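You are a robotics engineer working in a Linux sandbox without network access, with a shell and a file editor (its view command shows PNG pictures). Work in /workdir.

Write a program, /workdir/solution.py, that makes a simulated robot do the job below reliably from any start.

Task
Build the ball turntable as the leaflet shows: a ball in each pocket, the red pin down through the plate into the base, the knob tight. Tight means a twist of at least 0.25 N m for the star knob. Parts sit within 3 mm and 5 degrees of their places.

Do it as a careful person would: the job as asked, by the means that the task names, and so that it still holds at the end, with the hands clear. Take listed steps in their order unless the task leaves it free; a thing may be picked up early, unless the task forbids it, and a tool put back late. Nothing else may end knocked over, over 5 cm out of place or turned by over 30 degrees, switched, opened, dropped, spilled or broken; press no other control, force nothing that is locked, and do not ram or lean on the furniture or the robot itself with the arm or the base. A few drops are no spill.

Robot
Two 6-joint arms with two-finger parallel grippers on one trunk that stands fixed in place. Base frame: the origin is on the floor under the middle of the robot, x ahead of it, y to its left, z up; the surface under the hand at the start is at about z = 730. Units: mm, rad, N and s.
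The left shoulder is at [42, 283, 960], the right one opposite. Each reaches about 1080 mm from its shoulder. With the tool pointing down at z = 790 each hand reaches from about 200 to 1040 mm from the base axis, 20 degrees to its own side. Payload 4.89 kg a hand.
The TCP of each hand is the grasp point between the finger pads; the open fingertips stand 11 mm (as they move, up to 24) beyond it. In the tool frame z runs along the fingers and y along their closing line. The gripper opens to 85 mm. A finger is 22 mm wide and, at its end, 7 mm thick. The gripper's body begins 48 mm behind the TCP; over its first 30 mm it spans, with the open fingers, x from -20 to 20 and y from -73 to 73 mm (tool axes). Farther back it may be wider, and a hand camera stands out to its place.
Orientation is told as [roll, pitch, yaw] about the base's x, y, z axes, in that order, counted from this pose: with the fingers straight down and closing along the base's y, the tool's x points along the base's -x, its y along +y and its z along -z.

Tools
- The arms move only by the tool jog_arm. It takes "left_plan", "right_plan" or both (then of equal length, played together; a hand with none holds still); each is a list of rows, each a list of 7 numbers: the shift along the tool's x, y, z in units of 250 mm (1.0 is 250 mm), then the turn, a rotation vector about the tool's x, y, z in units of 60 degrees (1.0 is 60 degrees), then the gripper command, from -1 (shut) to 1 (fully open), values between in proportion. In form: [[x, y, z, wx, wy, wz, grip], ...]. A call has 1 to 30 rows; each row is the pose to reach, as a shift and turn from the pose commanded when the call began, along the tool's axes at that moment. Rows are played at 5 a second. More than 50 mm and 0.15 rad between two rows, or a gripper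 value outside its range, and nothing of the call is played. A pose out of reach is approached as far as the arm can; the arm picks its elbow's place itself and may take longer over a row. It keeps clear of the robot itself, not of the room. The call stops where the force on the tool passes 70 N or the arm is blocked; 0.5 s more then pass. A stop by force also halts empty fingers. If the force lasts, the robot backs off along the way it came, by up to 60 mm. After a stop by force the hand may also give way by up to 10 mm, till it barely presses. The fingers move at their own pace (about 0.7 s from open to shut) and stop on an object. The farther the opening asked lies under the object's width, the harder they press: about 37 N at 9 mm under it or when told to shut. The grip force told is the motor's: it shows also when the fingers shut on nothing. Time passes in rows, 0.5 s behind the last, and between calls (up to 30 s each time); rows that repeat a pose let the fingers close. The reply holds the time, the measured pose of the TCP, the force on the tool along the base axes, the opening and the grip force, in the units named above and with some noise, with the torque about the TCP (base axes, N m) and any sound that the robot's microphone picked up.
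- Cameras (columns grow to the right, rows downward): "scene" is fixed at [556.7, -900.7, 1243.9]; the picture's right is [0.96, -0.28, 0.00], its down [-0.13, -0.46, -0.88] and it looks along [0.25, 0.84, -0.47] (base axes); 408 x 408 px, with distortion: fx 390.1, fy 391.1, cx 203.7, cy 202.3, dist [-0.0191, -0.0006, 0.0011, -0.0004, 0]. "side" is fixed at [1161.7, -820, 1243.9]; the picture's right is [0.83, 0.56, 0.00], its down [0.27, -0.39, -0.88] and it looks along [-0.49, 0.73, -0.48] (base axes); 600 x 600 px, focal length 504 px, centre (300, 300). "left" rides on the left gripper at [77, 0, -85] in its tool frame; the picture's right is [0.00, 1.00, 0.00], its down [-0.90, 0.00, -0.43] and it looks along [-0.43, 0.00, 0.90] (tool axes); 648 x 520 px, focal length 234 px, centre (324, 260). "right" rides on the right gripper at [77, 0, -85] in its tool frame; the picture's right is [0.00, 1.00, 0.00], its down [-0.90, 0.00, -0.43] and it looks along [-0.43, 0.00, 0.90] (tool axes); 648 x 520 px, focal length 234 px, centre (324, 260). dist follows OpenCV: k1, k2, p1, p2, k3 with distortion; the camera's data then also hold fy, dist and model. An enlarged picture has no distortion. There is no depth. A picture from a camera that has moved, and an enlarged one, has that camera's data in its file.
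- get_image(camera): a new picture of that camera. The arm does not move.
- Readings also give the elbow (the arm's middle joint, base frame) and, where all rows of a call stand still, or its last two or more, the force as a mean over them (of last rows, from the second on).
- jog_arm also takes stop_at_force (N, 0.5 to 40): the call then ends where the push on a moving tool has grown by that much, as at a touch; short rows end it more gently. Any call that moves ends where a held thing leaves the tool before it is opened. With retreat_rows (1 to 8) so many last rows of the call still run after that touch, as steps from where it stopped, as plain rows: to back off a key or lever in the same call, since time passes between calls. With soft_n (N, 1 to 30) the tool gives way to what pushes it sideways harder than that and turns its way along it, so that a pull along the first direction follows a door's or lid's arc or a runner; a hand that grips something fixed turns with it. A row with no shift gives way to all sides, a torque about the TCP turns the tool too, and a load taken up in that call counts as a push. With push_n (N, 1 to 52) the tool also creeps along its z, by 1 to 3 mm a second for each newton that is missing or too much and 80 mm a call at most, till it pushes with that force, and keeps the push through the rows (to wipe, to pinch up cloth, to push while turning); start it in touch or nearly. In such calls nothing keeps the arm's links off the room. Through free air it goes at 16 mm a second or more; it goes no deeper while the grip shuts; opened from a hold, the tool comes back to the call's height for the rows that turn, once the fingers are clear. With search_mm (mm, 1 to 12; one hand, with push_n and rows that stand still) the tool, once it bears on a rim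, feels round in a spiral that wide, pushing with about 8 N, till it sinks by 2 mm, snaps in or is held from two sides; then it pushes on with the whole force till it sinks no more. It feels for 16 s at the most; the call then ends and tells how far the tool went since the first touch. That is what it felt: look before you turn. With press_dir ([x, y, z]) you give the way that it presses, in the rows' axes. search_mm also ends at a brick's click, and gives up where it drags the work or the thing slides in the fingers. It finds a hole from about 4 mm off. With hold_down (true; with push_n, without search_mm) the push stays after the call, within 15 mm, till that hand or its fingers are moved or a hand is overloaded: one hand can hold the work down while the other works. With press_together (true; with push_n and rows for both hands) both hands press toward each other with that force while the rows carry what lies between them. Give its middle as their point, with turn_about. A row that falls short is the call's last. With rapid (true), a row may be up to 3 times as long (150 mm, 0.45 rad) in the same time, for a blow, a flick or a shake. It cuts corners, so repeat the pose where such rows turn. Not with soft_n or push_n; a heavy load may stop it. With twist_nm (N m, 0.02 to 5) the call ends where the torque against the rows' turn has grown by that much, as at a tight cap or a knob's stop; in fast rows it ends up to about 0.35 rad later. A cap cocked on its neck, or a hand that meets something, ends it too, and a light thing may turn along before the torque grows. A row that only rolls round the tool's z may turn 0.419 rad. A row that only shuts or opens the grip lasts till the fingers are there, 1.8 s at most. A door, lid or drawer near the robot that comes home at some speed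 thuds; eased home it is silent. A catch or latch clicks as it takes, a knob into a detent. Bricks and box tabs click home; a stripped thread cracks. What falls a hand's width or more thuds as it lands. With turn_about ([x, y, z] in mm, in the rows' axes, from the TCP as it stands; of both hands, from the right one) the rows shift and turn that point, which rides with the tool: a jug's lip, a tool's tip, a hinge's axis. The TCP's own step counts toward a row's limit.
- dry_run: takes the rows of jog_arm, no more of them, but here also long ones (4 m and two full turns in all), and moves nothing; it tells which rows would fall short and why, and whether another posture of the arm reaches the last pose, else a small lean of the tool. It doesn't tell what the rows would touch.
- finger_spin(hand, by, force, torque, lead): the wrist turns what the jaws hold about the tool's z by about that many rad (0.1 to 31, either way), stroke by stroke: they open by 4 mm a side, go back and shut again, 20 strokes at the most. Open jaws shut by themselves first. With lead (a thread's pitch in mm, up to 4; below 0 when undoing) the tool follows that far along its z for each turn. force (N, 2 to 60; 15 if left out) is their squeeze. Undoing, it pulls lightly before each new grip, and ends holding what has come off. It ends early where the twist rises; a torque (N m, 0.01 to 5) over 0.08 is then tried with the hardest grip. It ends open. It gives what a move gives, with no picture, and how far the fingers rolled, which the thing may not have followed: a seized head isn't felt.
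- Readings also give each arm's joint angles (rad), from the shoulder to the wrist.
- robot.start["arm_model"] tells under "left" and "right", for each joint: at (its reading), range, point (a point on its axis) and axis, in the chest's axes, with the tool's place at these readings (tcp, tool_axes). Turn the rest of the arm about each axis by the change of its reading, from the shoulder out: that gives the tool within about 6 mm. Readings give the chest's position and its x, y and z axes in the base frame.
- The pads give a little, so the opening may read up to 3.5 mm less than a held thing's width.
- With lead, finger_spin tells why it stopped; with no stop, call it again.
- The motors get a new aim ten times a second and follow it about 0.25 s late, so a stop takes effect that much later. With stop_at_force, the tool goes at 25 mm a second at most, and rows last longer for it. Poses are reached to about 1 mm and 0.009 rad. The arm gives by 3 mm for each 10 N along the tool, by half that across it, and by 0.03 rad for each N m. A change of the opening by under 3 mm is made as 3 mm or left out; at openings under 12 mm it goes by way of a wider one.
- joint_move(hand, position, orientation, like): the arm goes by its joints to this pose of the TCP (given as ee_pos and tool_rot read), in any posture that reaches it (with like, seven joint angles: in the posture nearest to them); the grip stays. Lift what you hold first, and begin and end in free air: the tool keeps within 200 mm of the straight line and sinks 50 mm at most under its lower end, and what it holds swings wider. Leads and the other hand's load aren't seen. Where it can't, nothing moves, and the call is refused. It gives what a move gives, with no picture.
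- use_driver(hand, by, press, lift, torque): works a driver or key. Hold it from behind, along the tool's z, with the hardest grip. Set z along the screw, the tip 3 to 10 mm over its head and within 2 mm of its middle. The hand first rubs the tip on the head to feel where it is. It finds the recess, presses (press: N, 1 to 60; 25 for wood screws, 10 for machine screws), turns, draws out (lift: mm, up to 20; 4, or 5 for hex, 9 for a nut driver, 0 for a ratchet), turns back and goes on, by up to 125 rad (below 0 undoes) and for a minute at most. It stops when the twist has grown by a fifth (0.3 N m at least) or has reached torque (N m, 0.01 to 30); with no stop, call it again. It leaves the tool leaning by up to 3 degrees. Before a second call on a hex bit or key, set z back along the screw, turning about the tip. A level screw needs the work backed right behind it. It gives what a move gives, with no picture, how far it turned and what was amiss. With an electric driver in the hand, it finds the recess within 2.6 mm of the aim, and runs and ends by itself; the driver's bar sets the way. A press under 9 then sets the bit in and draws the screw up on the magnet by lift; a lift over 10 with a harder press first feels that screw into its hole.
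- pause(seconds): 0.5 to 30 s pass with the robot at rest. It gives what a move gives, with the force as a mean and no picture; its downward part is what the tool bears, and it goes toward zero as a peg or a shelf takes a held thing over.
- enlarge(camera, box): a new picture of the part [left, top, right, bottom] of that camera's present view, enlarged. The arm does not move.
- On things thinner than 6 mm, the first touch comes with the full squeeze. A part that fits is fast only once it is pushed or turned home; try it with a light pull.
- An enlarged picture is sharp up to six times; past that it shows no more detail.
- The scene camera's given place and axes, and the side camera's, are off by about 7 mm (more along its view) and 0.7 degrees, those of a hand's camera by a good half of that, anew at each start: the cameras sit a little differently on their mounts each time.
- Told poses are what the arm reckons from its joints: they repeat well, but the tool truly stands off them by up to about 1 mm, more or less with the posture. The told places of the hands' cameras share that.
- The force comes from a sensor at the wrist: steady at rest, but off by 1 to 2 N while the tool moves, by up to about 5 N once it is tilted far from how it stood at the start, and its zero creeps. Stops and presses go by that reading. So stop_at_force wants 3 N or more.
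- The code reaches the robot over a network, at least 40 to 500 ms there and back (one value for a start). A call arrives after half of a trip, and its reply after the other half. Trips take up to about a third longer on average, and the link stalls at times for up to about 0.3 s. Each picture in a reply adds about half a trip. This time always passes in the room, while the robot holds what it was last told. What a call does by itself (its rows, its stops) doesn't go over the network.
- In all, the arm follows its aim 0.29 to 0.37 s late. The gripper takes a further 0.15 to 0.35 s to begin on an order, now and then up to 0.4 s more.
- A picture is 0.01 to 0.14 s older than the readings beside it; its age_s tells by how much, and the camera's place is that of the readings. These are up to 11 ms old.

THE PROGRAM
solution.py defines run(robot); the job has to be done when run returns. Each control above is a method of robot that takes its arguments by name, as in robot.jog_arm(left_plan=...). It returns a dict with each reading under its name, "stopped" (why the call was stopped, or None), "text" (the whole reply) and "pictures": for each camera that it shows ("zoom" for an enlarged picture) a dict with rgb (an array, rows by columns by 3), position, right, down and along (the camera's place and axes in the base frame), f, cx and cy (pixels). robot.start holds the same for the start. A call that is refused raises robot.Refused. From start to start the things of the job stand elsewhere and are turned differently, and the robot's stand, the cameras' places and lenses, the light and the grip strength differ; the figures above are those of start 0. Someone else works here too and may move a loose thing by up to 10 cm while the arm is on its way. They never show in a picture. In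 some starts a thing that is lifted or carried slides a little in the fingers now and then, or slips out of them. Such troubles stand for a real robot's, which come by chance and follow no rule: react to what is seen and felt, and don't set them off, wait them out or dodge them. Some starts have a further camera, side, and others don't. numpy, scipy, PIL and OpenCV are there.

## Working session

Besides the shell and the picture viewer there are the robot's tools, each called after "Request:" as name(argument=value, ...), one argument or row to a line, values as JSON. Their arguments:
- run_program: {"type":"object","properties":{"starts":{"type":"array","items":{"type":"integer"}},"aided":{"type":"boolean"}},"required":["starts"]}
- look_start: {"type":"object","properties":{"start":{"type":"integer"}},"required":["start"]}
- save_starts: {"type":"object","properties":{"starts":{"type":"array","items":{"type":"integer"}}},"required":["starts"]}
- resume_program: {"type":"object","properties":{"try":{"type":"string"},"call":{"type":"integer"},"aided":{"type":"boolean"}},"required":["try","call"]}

Start 0 reads:
t: 0.0
left_ee_pos: [608.2, 211.7, 1016.2]
left_tool_rot: [0.0, 0.0, 0.0]
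left_ft_force: [0.0, 0.0, 0.0]
left_moment: [0.0, 0.0, 0.0]
left_width: 85.1
left_grip_force: 0.0
left_joint angles: [0.133, 0.229, 0.0, 1.642, 1.871, 1.571, 0.133]
left_elbow: [154.1, 399.8, 1374.1]
right_ee_pos: [612.1, -363.3, 1003.0]
right_tool_rot: [0.0, 0.0, 0.0]
right_ft_force: [0.0, 0.0, 0.0]
right_moment: [0.0, 0.0, 0.0]
right_width: 85.1
right_grip_force: 0.1
right_joint angles: [-0.141, 0.166, 0.0, 1.752, 1.918, 1.571, -0.141]
right_elbow: [131.0, -422.8, 1379.0]
chest position: [-0.3, 0.2, 960.1]
chest axes: [[1.0, 0.0, 0.0], [0.0, 1.0, 0.0], [0.0, 0.0, 1.0]]
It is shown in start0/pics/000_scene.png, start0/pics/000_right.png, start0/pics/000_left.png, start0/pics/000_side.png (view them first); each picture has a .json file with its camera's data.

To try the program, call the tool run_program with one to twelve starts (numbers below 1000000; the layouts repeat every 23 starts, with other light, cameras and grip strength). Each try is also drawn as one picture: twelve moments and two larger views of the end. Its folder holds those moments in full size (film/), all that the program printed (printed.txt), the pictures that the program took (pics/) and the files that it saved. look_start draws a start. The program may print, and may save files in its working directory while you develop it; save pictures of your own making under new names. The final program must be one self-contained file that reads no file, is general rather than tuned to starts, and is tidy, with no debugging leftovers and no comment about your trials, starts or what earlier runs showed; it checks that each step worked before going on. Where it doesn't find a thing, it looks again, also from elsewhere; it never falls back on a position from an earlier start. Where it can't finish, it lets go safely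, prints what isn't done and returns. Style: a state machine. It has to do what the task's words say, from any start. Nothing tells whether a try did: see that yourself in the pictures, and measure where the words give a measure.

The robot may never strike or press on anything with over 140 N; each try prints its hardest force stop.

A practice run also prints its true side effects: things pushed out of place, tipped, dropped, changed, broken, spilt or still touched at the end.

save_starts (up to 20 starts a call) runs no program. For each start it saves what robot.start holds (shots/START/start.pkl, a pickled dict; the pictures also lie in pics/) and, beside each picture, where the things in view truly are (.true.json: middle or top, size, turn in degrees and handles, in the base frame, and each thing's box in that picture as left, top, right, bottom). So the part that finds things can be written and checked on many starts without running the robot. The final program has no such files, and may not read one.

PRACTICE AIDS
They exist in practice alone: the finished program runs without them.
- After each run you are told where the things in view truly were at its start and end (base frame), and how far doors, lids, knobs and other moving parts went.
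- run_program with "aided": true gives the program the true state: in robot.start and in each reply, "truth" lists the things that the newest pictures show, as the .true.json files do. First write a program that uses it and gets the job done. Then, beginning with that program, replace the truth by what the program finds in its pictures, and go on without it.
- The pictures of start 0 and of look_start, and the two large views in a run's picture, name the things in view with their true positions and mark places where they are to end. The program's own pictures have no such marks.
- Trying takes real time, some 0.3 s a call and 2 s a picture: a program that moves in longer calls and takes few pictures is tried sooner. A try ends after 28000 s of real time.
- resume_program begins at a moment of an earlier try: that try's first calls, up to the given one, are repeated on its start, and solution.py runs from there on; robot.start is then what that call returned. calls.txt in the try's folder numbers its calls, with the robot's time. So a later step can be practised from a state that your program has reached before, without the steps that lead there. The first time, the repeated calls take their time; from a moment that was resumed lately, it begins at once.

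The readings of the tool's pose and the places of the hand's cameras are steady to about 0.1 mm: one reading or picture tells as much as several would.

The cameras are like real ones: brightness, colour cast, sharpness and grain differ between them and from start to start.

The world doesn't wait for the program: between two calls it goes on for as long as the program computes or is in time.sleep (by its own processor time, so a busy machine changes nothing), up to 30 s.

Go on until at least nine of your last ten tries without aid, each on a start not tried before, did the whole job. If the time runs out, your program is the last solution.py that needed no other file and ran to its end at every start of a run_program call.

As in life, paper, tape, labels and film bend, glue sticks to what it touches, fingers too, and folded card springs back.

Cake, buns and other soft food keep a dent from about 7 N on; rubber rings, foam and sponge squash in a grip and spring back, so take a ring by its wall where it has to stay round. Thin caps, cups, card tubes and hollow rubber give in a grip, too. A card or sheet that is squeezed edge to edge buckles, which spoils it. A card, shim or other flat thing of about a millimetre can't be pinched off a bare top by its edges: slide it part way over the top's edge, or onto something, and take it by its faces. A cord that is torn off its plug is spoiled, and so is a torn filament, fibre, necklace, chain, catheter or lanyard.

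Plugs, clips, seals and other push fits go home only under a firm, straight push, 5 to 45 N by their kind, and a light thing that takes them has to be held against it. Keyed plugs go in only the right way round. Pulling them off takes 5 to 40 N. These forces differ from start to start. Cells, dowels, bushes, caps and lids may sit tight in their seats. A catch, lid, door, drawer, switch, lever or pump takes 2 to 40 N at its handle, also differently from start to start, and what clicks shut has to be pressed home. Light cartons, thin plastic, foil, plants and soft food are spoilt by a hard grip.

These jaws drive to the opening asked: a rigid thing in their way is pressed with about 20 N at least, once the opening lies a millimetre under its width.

```bash
cd /workdir; ls -laR . | head -50; for f in start0/pics/*.json; do echo $f; cat $f; echo; done; nproc; free -g; python3 -c "import cv2, numpy, scipy; print(cv2.__version__, numpy.__version__, scipy.__version__)"
```

```text
.:
total 16
drwxr-xr-x  4 agent agent 4096 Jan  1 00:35 .
drwxr-xr-x 22 root  root  4096 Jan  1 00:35 ..
drwxr-xr-x  2 agent agent 4096 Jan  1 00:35 pics
drwxr-xr-x  3 agent agent 4096 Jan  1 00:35 start0

./pics:
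total 8
drwxr-xr-x 2 agent agent 4096 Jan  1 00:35 .
drwxr-xr-x 4 agent agent 4096 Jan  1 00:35 ..

./start0:
total 12
drwxr-xr-x 3 agent agent 4096 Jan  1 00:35 .
drwxr-xr-x 4 agent agent 4096 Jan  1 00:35 ..
drwxr-xr-x 2 agent agent 4096 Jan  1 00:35 pics

./start0/pics:
total 1480
drwxr-xr-x 2 agent agent   4096 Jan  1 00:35 .
drwxr-xr-x 3 agent agent   4096 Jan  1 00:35 ..
-rw-r--r-- 1 agent agent    192 Jan  1  1970 000_left.json
-rw-r--r-- 1 agent agent 378863 Jan  1  1970 000_left.png
-rw-r--r-- 1 agent agent    192 Jan  1  1970 000_right.json
-rw-r--r-- 1 agent agent 405519 Jan  1  1970 000_right.png
-rw-r--r-- 1 agent agent    274 Jan  1  1970 000_scene.json
-rw-r--r-- 1 agent agent 226818 Jan  1  1970 000_scene.png
-rw-r--r-- 1 agent agent    196 Jan  1  1970 000_side.json
-rw-r--r-- 1 agent agent 470958 Jan  1  1970 000_side.png
start0/pics/000_left.json
{"position": [530.7, 212.4, 1100.7], "right": [0.0002, 1.0, 0.001], "down": [0.9027, -0.0006, 0.4303], "along": [0.4303, 0.0008, -0.9027], "f": 233.5, "cx": 324.0, "cy": 260.0, "age_s": 0.026}
start0/pics/000_right.json
{"position": [535.1, -363.8, 1086.8], "right": [-0.0, 1.0, 0.0009], "down": [0.9029, -0.0004, 0.4298], "along": [0.4298, 0.0008, -0.9029], "f": 233.5, "cx": 324.0, "cy": 260.0, "age_s": 0.028}
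start0/pics/000_scene.json
{"position": [556.7, -900.7, 1243.9], "right": [0.9595, -0.2818, 0.0], "down": [-0.1338, -0.4556, -0.88], "along": [0.248, 0.8444, -0.4749], "f": 390.1, "cx": 203.7, "cy": 202.3, "fy": 391.1, "dist": [-0.0191, -0.0006, 0.0011, -0.0004, 0], "model": "radial", "age_s": 0.017}
start0/pics/000_side.json
{"position": [1161.7, -820.0, 1243.9], "right": [0.828, 0.5607, 0.0], "down": [0.2674, -0.3949, -0.8789], "along": [-0.4928, 0.7278, -0.4769], "f": 503.8, "cx": 300.0, "cy": 300.0, "age_s": 0.013}
2
               total        used        free      shared  buff/cache   available
Mem:               3           0           3           0           0           3
Swap:              0           0           0
4.12.0 2.3.5 1.16.1
```

View /workdir/start0/pics/000_scene.png

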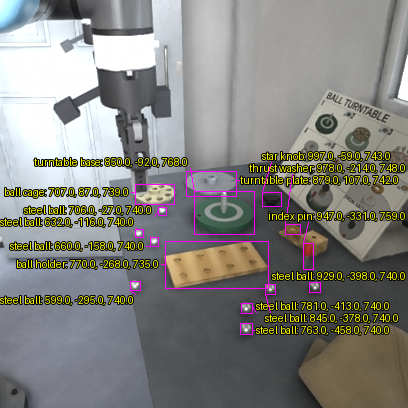

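View /workdir/start0/pics/000_right.png

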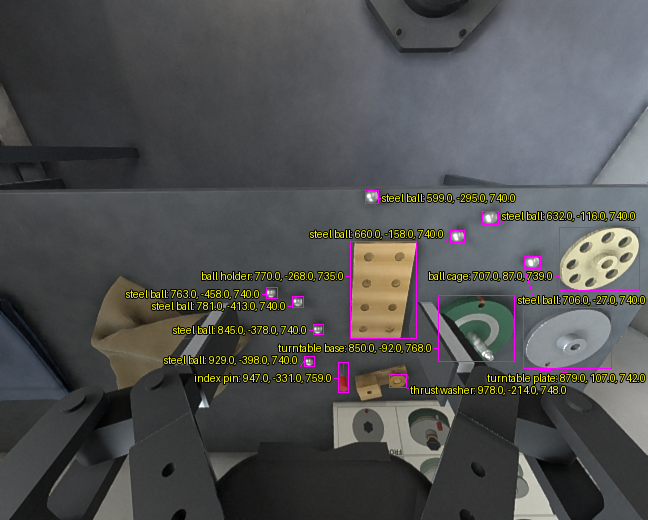

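View /workdir/start0/pics/000_left.png

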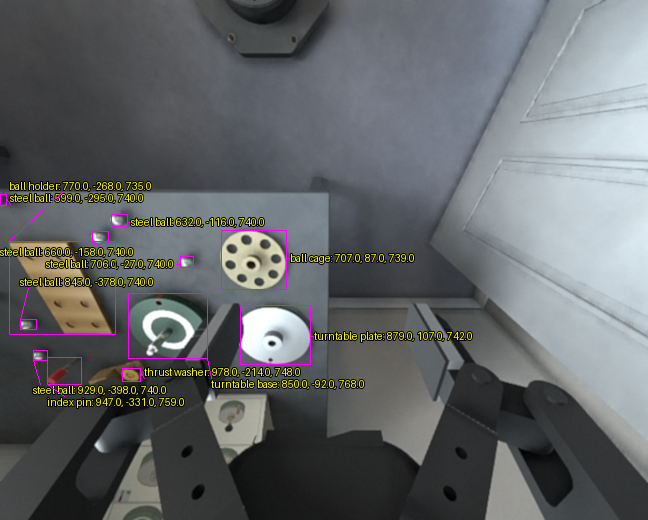

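View /workdir/start0/pics/000_side.png

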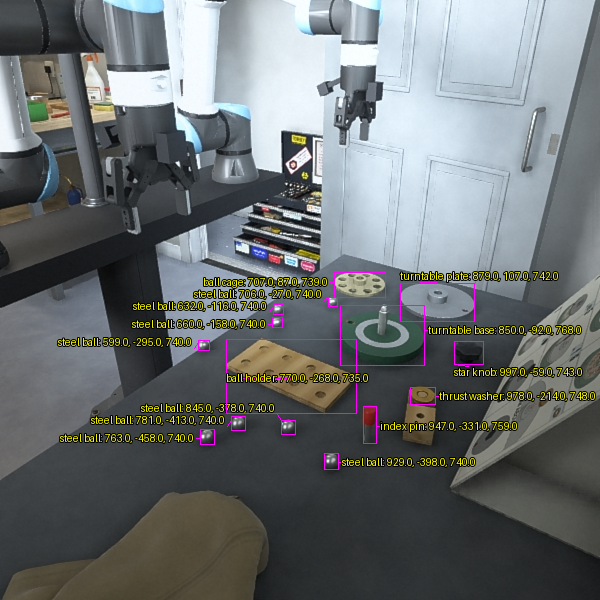

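Request:
save_starts(
  starts=[0,1,2,3,4,5,6,7,8,9,10,11],
)

```text
shots/0: start.pkl, pics/000_scene.true.json, pics/000_right.true.json, pics/000_left.true.json, pics/000_side.true.json
shots/1: start.pkl, pics/000_scene.true.json, pics/000_right.true.json, pics/000_left.true.json, pics/000_side.true.json
shots/2: start.pkl, pics/000_scene.true.json, pics/000_right.true.json, pics/000_left.true.json, pics/000_side.true.json
shots/3: start.pkl, pics/000_scene.true.json, pics/000_right.true.json, pics/000_left.true.json, pics/000_side.true.json
shots/4: start.pkl, pics/000_scene.true.json, pics/000_right.true.json, pics/000_left.true.json, pics/000_side.true.json
shots/5: start.pkl, pics/000_scene.true.json, pics/000_right.true.json, pics/000_left.true.json, pics/000_side.true.json
shots/6: start.pkl, pics/000_scene.true.json, pics/000_right.true.json, pics/000_left.true.json, pics/000_side.true.json
shots/7: start.pkl, pics/000_scene.true.json, pics/000_right.true.json, pics/000_left.true.json, pics/000_side.true.json
shots/8: start.pkl, pics/000_scene.true.json, pics/000_right.true.json, pics/000_left.true.json, pics/000_side.true.json
shots/9: start.pkl, pics/000_scene.true.json, pics/000_right.true.json, pics/000_left.true.json, pics/000_side.true.json
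shots/10: start.pkl, pics/000_scene.true.json, pics/000_right.true.json, pics/000_left.true.json, pics/000_side.true.json
shots/11: start.pkl, pics/000_scene.true.json, pics/000_right.true.json, pics/000_left.true.json, pics/000_side.true.json
```

```bash
cd /workdir; cat > solution.py <<'EOF'
import numpy as np
def run(robot):
    s = robot.start
    for k, v in s.items():
        if k != 'pictures':
            print(k, repr(v)[:3000])
    for k, p in s['pictures'].items():
        print(k, {a: (b if a != 'rgb' else b.shape) for a, b in p.items()})
    r = robot.enlarge(camera='scene', box=[280, 80, 408, 270])
    print(r['text'])
    print(r.keys())
    print([m for m in dir(robot)])
    r = robot.enlarge(camera='scene', box=[310, 85, 408, 183])
    r = robot.enlarge(camera='scene', box=[290, 160, 408, 278])
    r = robot.enlarge(camera='scene', box=[170, 150, 270, 250])
    r = robot.enlarge(camera='scene', box=[250, 180, 340, 270])
    r = robot.enlarge(camera='side', box=[320, 260, 490, 430])
    r = robot.enlarge(camera='side', box=[350, 360, 450, 460])
EOF
```

```text
(no output)
```

Request:
run_program(
  starts=[0],
  aided=true,
)

```text
start 0: the program ran to its end; ended at 4 s after 7 calls; force stops 0; side effects: none; picture: runs/002_start0/film.png
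truly, at the start (base frame, mm): ball cage middle [707.0, 87.0, 739.0], turned 8.0 degrees; steel ball middle [599.0, -295.0, 740.0], turned -1.0 degrees; steel ball middle [706.0, -27.0, 740.0], turned 142.0 degrees; steel ball middle [781.0, -413.0, 740.0], turned -150.0 degrees; steel ball middle [632.0, -116.0, 740.0], turned 65.0 degrees; steel ball middle [660.0, -158.0, 740.0], turned -80.0 degrees; steel ball middle [763.0, -458.0, 740.0], turned 72.0 degrees; steel ball middle [929.0, -398.0, 740.0], turned -89.0 degrees; steel ball middle [845.0, -378.0, 740.0], turned -158.0 degrees; turntable plate middle [879.0, 107.0, 742.0], turned 79.0 degrees; thrust washer middle [978.0, -214.0, 748.0], turned 19.0 degrees; index pin middle [947.0, -331.0, 759.0], turned 84.0 degrees; star knob middle [997.0, -59.0, 743.0], turned -117.0 degrees; ball holder middle [770.0, -268.0, 735.0], turned -90.0 degrees; turntable base middle [850.0, -92.0, 768.0], turned -90.0 degrees
truly, at the end (base frame, mm): ball cage middle [707.0, 87.0, 739.0], turned 8.0 degrees; steel ball middle [599.0, -295.0, 740.0], turned -1.0 degrees; steel ball middle [706.0, -27.0, 740.0], turned 142.0 degrees; steel ball middle [781.0, -413.0, 740.0], turned -150.0 degrees; steel ball middle [632.0, -116.0, 740.0], turned 65.0 degrees; steel ball middle [660.0, -158.0, 740.0], turned -80.0 degrees; steel ball middle [763.0, -458.0, 740.0], turned 72.0 degrees; steel ball middle [929.0, -398.0, 740.0], turned -89.0 degrees; steel ball middle [845.0, -378.0, 740.0], turned -158.0 degrees; turntable plate middle [879.0, 107.0, 742.0], turned 79.0 degrees; thrust washer middle [978.0, -214.0, 748.0], turned 19.0 degrees; index pin middle [947.0, -331.0, 759.0], turned 84.0 degrees; star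 knob middle [997.0, -59.0, 743.0], turned -117.0 degrees; ball holder middle [770.0, -268.0, 735.0], turned -90.0 degrees; turntable base middle [850.0, -92.0, 768.0], turned -90.0 degrees
0, 1.75301, 1.91881, 1.5708, -0.14155], 'range': [[-2.96706, 2.96706], [-1.65806, 1.95477], [0.0, 0.0], [0.03491, 2.86234], [-1.15192, 4.76475], [-2.96706, 2.96706], [-3.05433, 3.05433]], 'point': [[60.0, -420.0, 0.0], [79.5, -283.4, 0.0], [79.5, -283.4, 0.0], [130.7, -423.0, 419.1], [495.4, -474.9, 285.2], [513.3, -349.2, 285.2], [612.3, -363.3, 185.1]], 'axis': [[0.0, 0.0, 1.0], [0.1409, 0.99, 0.0], [0.0, 0.0, 0.0], [0.1409, 0.99, 0.0], [-0.1409, -0.99, 0.0], [-0.99, 0.1409, 0.0007], [-0.0007, 0.0001, -1.0]], 'slides': [False, False, False, False, False, False, False], 'tcp': [612.2, -363.2, 43.0], 'tool_axes': [[-1.0, -0.0001, 0.0007], [-0.0001, 1.0, 0.0001], [-0.0007, 0.0001, -1.0]]}}
scene {'position': array([ 556.7, -900.7, 1243.9]), 'right': array([ 0.9595, -0.2818,  0.    ]), 'down': array([-0.1338, -0.4556, -0.88  ]), 'along': array([ 0.248 ,  0.8444, -0.4749]), 'f': 390.1, 'cx': 203.7, 'cy': 202.3, 'fy': 391.1, 'dist': array([-0.0191, -0.0006,  0.0011, -0.0004,  0.    ]), 'model': 'radial', 'age_s': 0.017, 'rgb': (408, 408, 3)}
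right {'position': array([ 535.1, -363.8, 1086.8]), 'right': array([-0.e+00,  1.e+00,  9.e-04]), 'down': array([ 9.029e-01, -4.000e-04,  4.298e-01]), 'along': array([ 4.298e-01,  8.000e-04, -9.029e-01]), 'f': 233.5, 'cx': 324.0, 'cy': 260.0, 'age_s': 0.028, 'rgb': (520, 648, 3)}
left {'position': array([ 530.7,  212.4, 1100.7]), 'right': array([2.e-04, 1.e+00, 1.e-03]), 'down': array([ 9.027e-01, -6.000e-04,  4.303e-01]), 'along': array([ 4.303e-01,  8.000e-04, -9.027e-01]), 'f': 233.5, 'cx': 324.0, 'cy': 260.0, 'age_s': 0.026, 'rgb': (520, 648, 3)}
side {'position': array([1161.7, -820. , 1243.9]), 'right': array([0.828 , 0.5607, 0.    ]), 'down': array([ 0.2674, -0.3949, -0.8789]), 'along': array([-0.4928,  0.7278, -0.4769]), 'f': 503.8, 'cx': 300.0, 'cy': 300.0, 'age_s': 0.013, 'rgb': (600, 600, 3)}
2.14 times; it has an f, cx and cy of its own
dict_keys(['stopped', 'text', '2.14 times; it has an f, cx and cy of its own', 'truth', 'pictures'])
['Refused', '__class__', '__copy__', '__deepcopy__', '__delattr__', '__dict__', '__dir__', '__doc__', '__eq__', '__firstlineno__', '__format__', '__ge__', '__getattr__', '__getattribute__', '__getstate__', '__gt__', '__hash__', '__init__', '__init_subclass__', '__le__', '__lt__', '__module__', '__ne__', '__new__', '__reduce__', '__reduce_ex__', '__repr__', '__setattr__', '__sizeof__', '__static_attributes__', '__str__', '__subclasshook__', '__weakref__', '_answer', '_n', 'start']
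```

```bash
cd /workdir; ls -R runs | head -60; cat runs/002_start0/printed.txt | cut -c1-3500; cat runs/002_start0/calls.txt; ls -R shots/0; cat shots/0/pics/000_side.true.json
```

```text
runs:
002_start0

runs/002_start0:
calls.txt
film
film.png
pics
printed.txt
solution.py

runs/002_start0/film:
00_0s.png
01_0s.png
02_0s.png
03_0s.png
04_0s.png
05_0s.png
06_4s.png
07_4s.png
08_4s.png
09_4s.png
10_4s.png
11_4s.png

runs/002_start0/pics:
000_left.json
000_left.png
000_right.json
000_right.png
000_scene.json
000_scene.png
000_side.json
000_side.png
001_zoom.json
001_zoom.png
002_zoom.json
002_zoom.png
003_zoom.json
003_zoom.png
004_zoom.json
004_zoom.png
005_zoom.json
005_zoom.png
006_zoom.json
006_zoom.png
007_zoom.json
007_zoom.png
stopped None
text 't: 0.0\nleft_ee_pos: [608.2, 211.7, 1016.2]\nleft_tool_rot: [0.0, 0.0, 0.0]\nleft_ft_force: [0.0, 0.0, 0.0]\nleft_moment: [0.0, 0.0, 0.0]\nleft_width: 85.1\nleft_grip_force: 0.0\nleft_joint angles: [0.133, 0.229, 0.0, 1.642, 1.871, 1.571, 0.133]\nleft_elbow: [154.1, 399.8, 1374.1]\nright_ee_pos: [612.1, -363.3, 1003.0]\nright_tool_rot: [0.0, 0.0, 0.0]\nright_ft_force: [0.0, 0.0, 0.0]\nright_moment: [0.0, 0.0, 0.0]\nright_width: 85.1\nright_grip_force: 0.1\nright_joint angles: [-0.141, 0.166, 0.0, 1.752, 1.918, 1.571, -0.141]\nright_elbow: [131.0, -422.8, 1379.0]\nchest position: [-0.3, 0.2, 960.1]\nchest axes: [[1.0, 0.0, 0.0], [0.0, 1.0, 0.0], [0.0, 0.0, 1.0]]'
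t 0.0
left_ee_pos [608.2, 211.7, 1016.2]
left_tool_rot [0.0, 0.0, 0.0]
left_ft_force [0.0, 0.0, 0.0]
left_moment [0.0, 0.0, 0.0]
left_width 85.1
left_grip_force 0.0
left_joint angles [0.133, 0.229, 0.0, 1.642, 1.871, 1.571, 0.133]
left_elbow [154.1, 399.8, 1374.1]
right_ee_pos [612.1, -363.3, 1003.0]
right_tool_rot [0.0, 0.0, 0.0]
right_ft_force [0.0, 0.0, 0.0]
right_moment [0.0, 0.0, 0.0]
right_width 85.1
right_grip_force 0.1
right_joint angles [-0.141, 0.166, 0.0, 1.752, 1.918, 1.571, -0.141]
right_elbow [131.0, -422.8, 1379.0]
chest position [-0.3, 0.2, 960.1]
chest axes [[1.0, 0.0, 0.0], [0.0, 1.0, 0.0], [0.0, 0.0, 1.0]]
truth [{'name': 'ball cage', 'centre': [707.0, 87.0, 739.0], 'size': [112.0, 112.0, 18.0], 'yaw': 8.0, 'tilt': 0, 'foot_top_z': [730.0, 748.0]}, {'name': 'steel ball', 'centre': [599.0, -295.0, 740.0], 'size': [19.0, 19.0, 19.0], 'yaw': -1.0, 'tilt': 0, 'foot_top_z': [730.0, 749.0]}, {'name': 'steel ball', 'centre': [706.0, -27.0, 740.0], 'size': [19.0, 19.0, 19.0], 'yaw': 142.0, 'tilt': 0, 'foot_top_z': [730.0, 749.0]}, {'name': 'steel ball', 'centre': [781.0, -413.0, 740.0], 'size': [19.0, 19.0, 19.0], 'yaw': -150.0, 'tilt': 0, 'foot_top_z': [730.0, 749.0]}, {'name': 'steel ball', 'centre': [632.0, -116.0, 740.0], 'size': [19.0, 19.0, 19.0], 'yaw': 65.0, 'tilt': 0, 'foot_top_z': [730.0, 749.0]}, {'name': 'steel ball', 'centre': [660.0, -158.0, 740.0], 'size': [19.0, 19.0, 19.0], 'yaw': -80.0, 'tilt': 0, 'foot_top_z': [730.0, 749.0]}, {'name': 'steel ball', 'centre': [763.0, -458.0, 740.0], 'size': [19.0, 19.0, 19.0], 'yaw': 72.0, 'tilt': 0, 'foot_top_z': [730.0, 749.0]}, {'name': 'steel ball', 'centre': [929.0, -398.0, 740.0], 'size': [19.0, 19.0, 19.0], 'yaw': -89.0, 'tilt': 0, 'foot_top_z': [730.0, 749.0]}, {'name': 'steel ball', 'centre': [845.0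, -378.0, 740.0], 'size': [19.0, 19.0, 19.0], 'yaw': -158.0, 'tilt': 0, 'foot_top_z': [730.0, 749.0]}, {'name': 'turntable plate', 'centre': [879.0, 107.0, 742.0], 'size': [150.0, 149.0, 24.0], 'yaw': 79.0, 'tilt': 0, 'foot_top_z': [730.0, 754.0]}, {'name': 'thrust washer', 'centre': [978.0, -214.0, 748.0], 'size': [36.0, 36.0, 4.0], 'yaw': 19.0, 'tilt': 0, 'foot_top_z': [746.0, 750.0]}, {'name': 'index pin', 'centre': [947.0, -331.0, 759.0], 'size': [17.0, 17.0, 59.0], 'yaw': 84.0, 'tilt': 0, 'foot_top_z': [730.0, 789.0]}, {'name': 'star knob', 'centre': [997.0, -59.0, 743.0], 'size': [45.0, 45.0, 27.0], 'yaw': -117.0, 'tilt': 0, 'foot_top_z': [730.0, 757.0]}, {'name': 'ball holder', 'centre': [770.0, -268.0, 735.0], 'size': [96.0, 196.0, 10.0], 'yaw': -90.0, 'tilt': 0, 'foot_top_z': [730.0, 740.0]}, {'name': 'turntable base', 'centre': [850.0, -92.0, 768.0], 'size': [150.0, 150.0, 76.0], 'yaw': -90.0, 'tilt': 0, 'foot_top_z': [730.0, 806.0]}]
arm_model {'left': {'at': [0.13247, 0.22846, 0.0, 1.64183, 1.87012, 1.57097, 0.13177], 'range': [[-2.96706, 2.96706], [-1.65806, 1.95477], [0.0, 0.0], [0.03491, 2.86234], [-1.15192, 4.76475], [-2.96706, 2.96706], [-3.05433, 3.05433]], 'point': [[60.0, 420.0, 0.0], [41.8, 283.2, 0.0], [41.8, 283.2, 0.0], [154.5, 400.3, 414.0], [525.8, 350.9, 298.3], [509.0, 225.0, 298.3], [608.1, 211.8, 198.3]], 'axis': [[0.0, 0.0, -1.0], [0.1321, 0.9912, 0.0], [0.0, 0.0, 0.0], [0.1321, 0.9912, 0.0], [-0.1321, -0.9912, 0.0], [0.9912, -0.1321, -0.0002], [0.0001, -0.0001, 1.0]], 'slides': [False, False, False, False, False, False, False], 'tcp': [608.1, 211.8, 56.2], 'tool_axes': [[-1.0, 0.0006, 0.0001], [0.0006, 1.0, 0.0001], [-0.0001, 0.0001, -1.0]]}, 'right': {'at': [-0.14137, 0.1665, 0.0, 1.75301, 1.91881, 1.5708, -0.14155], 'range': [[-2.96706,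 2.96706], [-1.65806, 1.95477], [0.0, 0.0], [0.03491, 2.86234], [-1.15192, 4.76475], [-2.96706, 2.96706], [-3.05433, 3.05433]], 'point': [[60.0, -420.0, 0.0], [79.5, -283.4, 0.0], [79.5, -283.4, 0.0], [130.7, -423.0, 419.1], [495.4, -474.9, 285.2], [513.3, -349.2, 285.2], [612.3, -363.3, 185.1]], 'axis': [[0.0, 0.0, 1.0], [0.1409, 0.99, 0.0], [0.0, 0.0, 0.0], [0.1409, 0.99, 0.0], [-0.1409, -0.99, 0.0], [-0.99, 0.1409, 0.0007], [-0.0007, 0.0001, -1.0]], 'slides': [False, False, False, False, False, False, False], 'tcp': [612.2, -363.2, 43.0], 'tool_axes': [[-1.0, -0.0001, 0.0007], [-0.0001, 1.0, 0.0001], [-0.0007, 0.0001, -1.0]]}}
scene {'position': array([ 556.7, -900.7, 1243.9]), 'right': array([ 0.9595, -0.2818,  0.    ]), 'down': array([-0.1338, -0.4556, -0.88  ]), 'along': array([ 0.248 ,  0.8444, -0.4749]), 'f': 390.1, 'cx': 203.7, 'cy': 202.3, 'fy': 391.1, 'dist': array([-0.0191, -0.0006,  0.0011, -0.0004,  0.    ]), 'model': 'radial', 'age_s': 0.017, 'rgb': (408, 408, 3)}
right {'position': array([ 535.1, -363.8, 1086.8]), 'right': array([-0.e+00,  1.e+00,  9.e-04]), 'down': array([ 9.029e-01, -4.000e-04,  4.298e-01]), 'along': array([ 4.298e-01,  8.000e-04, -9.029e-01]), 'f': 233.5, 'cx': 324.0, 'cy': 260.0, 'age_s': 0.028, 'rgb': (520, 648, 3)}
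left {'position': array([ 530.7,  212.4, 1100.7]), 'right': array([2.e-04, 1.e+00, 1.e-03]), 'down': array([ 9.027e-01, -6.000e-04,  4.303e-01]), 'along': array([ 4.303e-01,  8.000e-04, -9.027e-01]), 'f': 233.5, 'cx': 324.0, 'cy': 260.0, 'age_s': 0.026, 'rgb': (520, 648, 3)}
side {'position': array([1161.7, -820. , 1243.9]), 'right': array([0.828 , 0.5607, 0.    ]), 'down': array([ 0.2674, -0.3949, -0.8789]), 'along': array([-0.4928,  0.7278, -0.4769]), 'f': 503.8, 'cx': 300.0, 'cy': 300.0, 'age_s': 0.013, 'rgb': (600, 600, 3)}
2.14 times; it has an f, cx and cy of its own
dict_keys(['stopped', 'text', '2.14 times; it has an f, cx and cy of its own', 'truth', 'pictures'])
['Refused', '__class__', '__copy__', '__deepcopy__', '__delattr__', '__dict__', '__dir__', '__doc__', '__eq__', '__firstlineno__', '__format__', '__ge__', '__getattr__', '__getattribute__', '__getstate__', '__gt__', '__hash__', '__init__', '__init_subclass__', '__le__', '__lt__', '__module__', '__ne__', '__new__', '__reduce__', '__reduce_ex__', '__repr__', '__setattr__', '__sizeof__', '__static_attributes__', '__str__', '__subclasshook__', '__weakref__', '_answer', '_n', 'start']
1 0.2 s enlarge
2 0.7 s enlarge
3 1.2 s enlarge
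4 1.8 s enlarge
5 2.2 s enlarge
6 2.7 s enlarge
7 3.2 s enlarge
shots/0:
pics
start.pkl

shots/0/pics:
000_left.json
000_left.png
000_left.true.json
000_right.json
000_right.png
000_right.true.json
000_scene.json
000_scene.png
000_scene.true.json
000_side.json
000_side.png
000_side.true.json
{"time_s": 0.0, "things": [{"name": "ball cage", "centre": [707.0, 87.0, 739.0], "size": [112.0, 112.0, 18.0], "yaw": 8.0, "tilt": 0, "foot_top_z": [730.0, 748.0], "box": [334, 272, 385, 297]}, {"name": "steel ball", "centre": [599.0, -295.0, 740.0], "size": [19.0, 19.0, 19.0], "yaw": -1.0, "tilt": 0, "foot_top_z": [730.0, 749.0], "box": [198, 340, 209, 350]}, {"name": "steel ball", "centre": [706.0, -27.0, 740.0], "size": [19.0, 19.0, 19.0], "yaw": 142.0, "tilt": 0, "foot_top_z": [730.0, 749.0], "box": [328, 297, 337, 306]}, {"name": "steel ball", "centre": [781.0, -413.0, 740.0], "size": [19.0, 19.0, 19.0], "yaw": -150.0, "tilt": 0, "foot_top_z": [730.0, 749.0], "box": [231, 416, 245, 430]}, {"name": "steel ball", "centre": [632.0, -116.0, 740.0], "size": [19.0, 19.0, 19.0], "yaw": 65.0, "tilt": 0, "foot_top_z": [730.0, 749.0], "box": [273, 304, 283, 314]}, {"name": "steel ball", "centre": [660.0, -158.0, 740.0], "size": [19.0, 19.0, 19.0], "yaw": -80.0, "tilt": 0, "foot_top_z": [730.0, 749.0], "box": [272, 317, 282, 327]}, {"name": "steel ball", "centre": [763.0, -458.0, 740.0], "size": [19.0, 19.0, 19.0], "yaw": 72.0, "tilt": 0, "foot_top_z": [730.0, 749.0], "box": [200, 429, 214, 444]}, {"name": "steel ball", "centre": [929.0, -398.0, 740.0], "size": [19.0, 19.0, 19.0], "yaw": -89.0, "tilt": 0, "foot_top_z": [730.0, 749.0], "box": [324, 453, 338, 469]}, {"name": "steel ball", "centre": [845.0, -378.0, 740.0], "size": [19.0, 19.0, 19.0], "yaw": -158.0, "tilt": 0, "foot_top_z": [730.0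, 749.0], "box": [281, 420, 295, 434]}, {"name": "turntable plate", "centre": [879.0, 107.0, 742.0], "size": [150.0, 149.0, 24.0], "yaw": 79.0, "tilt": 0, "foot_top_z": [730.0, 754.0], "box": [400, 283, 474, 321]}, {"name": "thrust washer", "centre": [978.0, -214.0, 748.0], "size": [36.0, 36.0, 4.0], "yaw": 19.0, "tilt": 0, "foot_top_z": [746.0, 750.0], "box": [410, 387, 435, 404]}, {"name": "index pin", "centre": [947.0, -331.0, 759.0], "size": [17.0, 17.0, 59.0], "yaw": 84.0, "tilt": 0, "foot_top_z": [730.0, 789.0], "box": [363, 406, 376, 443]}, {"name": "star knob", "centre": [997.0, -59.0, 743.0], "size": [45.0, 45.0, 27.0], "yaw": -117.0, "tilt": 0, "foot_top_z": [730.0, 757.0], "box": [454, 341, 483, 364]}, {"name": "ball holder", "centre": [770.0, -268.0, 735.0], "size": [96.0, 196.0, 10.0], "yaw": -90.0, "tilt": 0, "foot_top_z": [730.0, 740.0], "box": [226, 339, 356, 413]}, {"name": "turntable base", "centre": [850.0, -92.0, 768.0], "size": [150.0, 150.0, 76.0], "yaw": -90.0, "tilt": 0, "foot_top_z": [730.0, 806.0], "box": [340, 305, 424, 365]}]}
```

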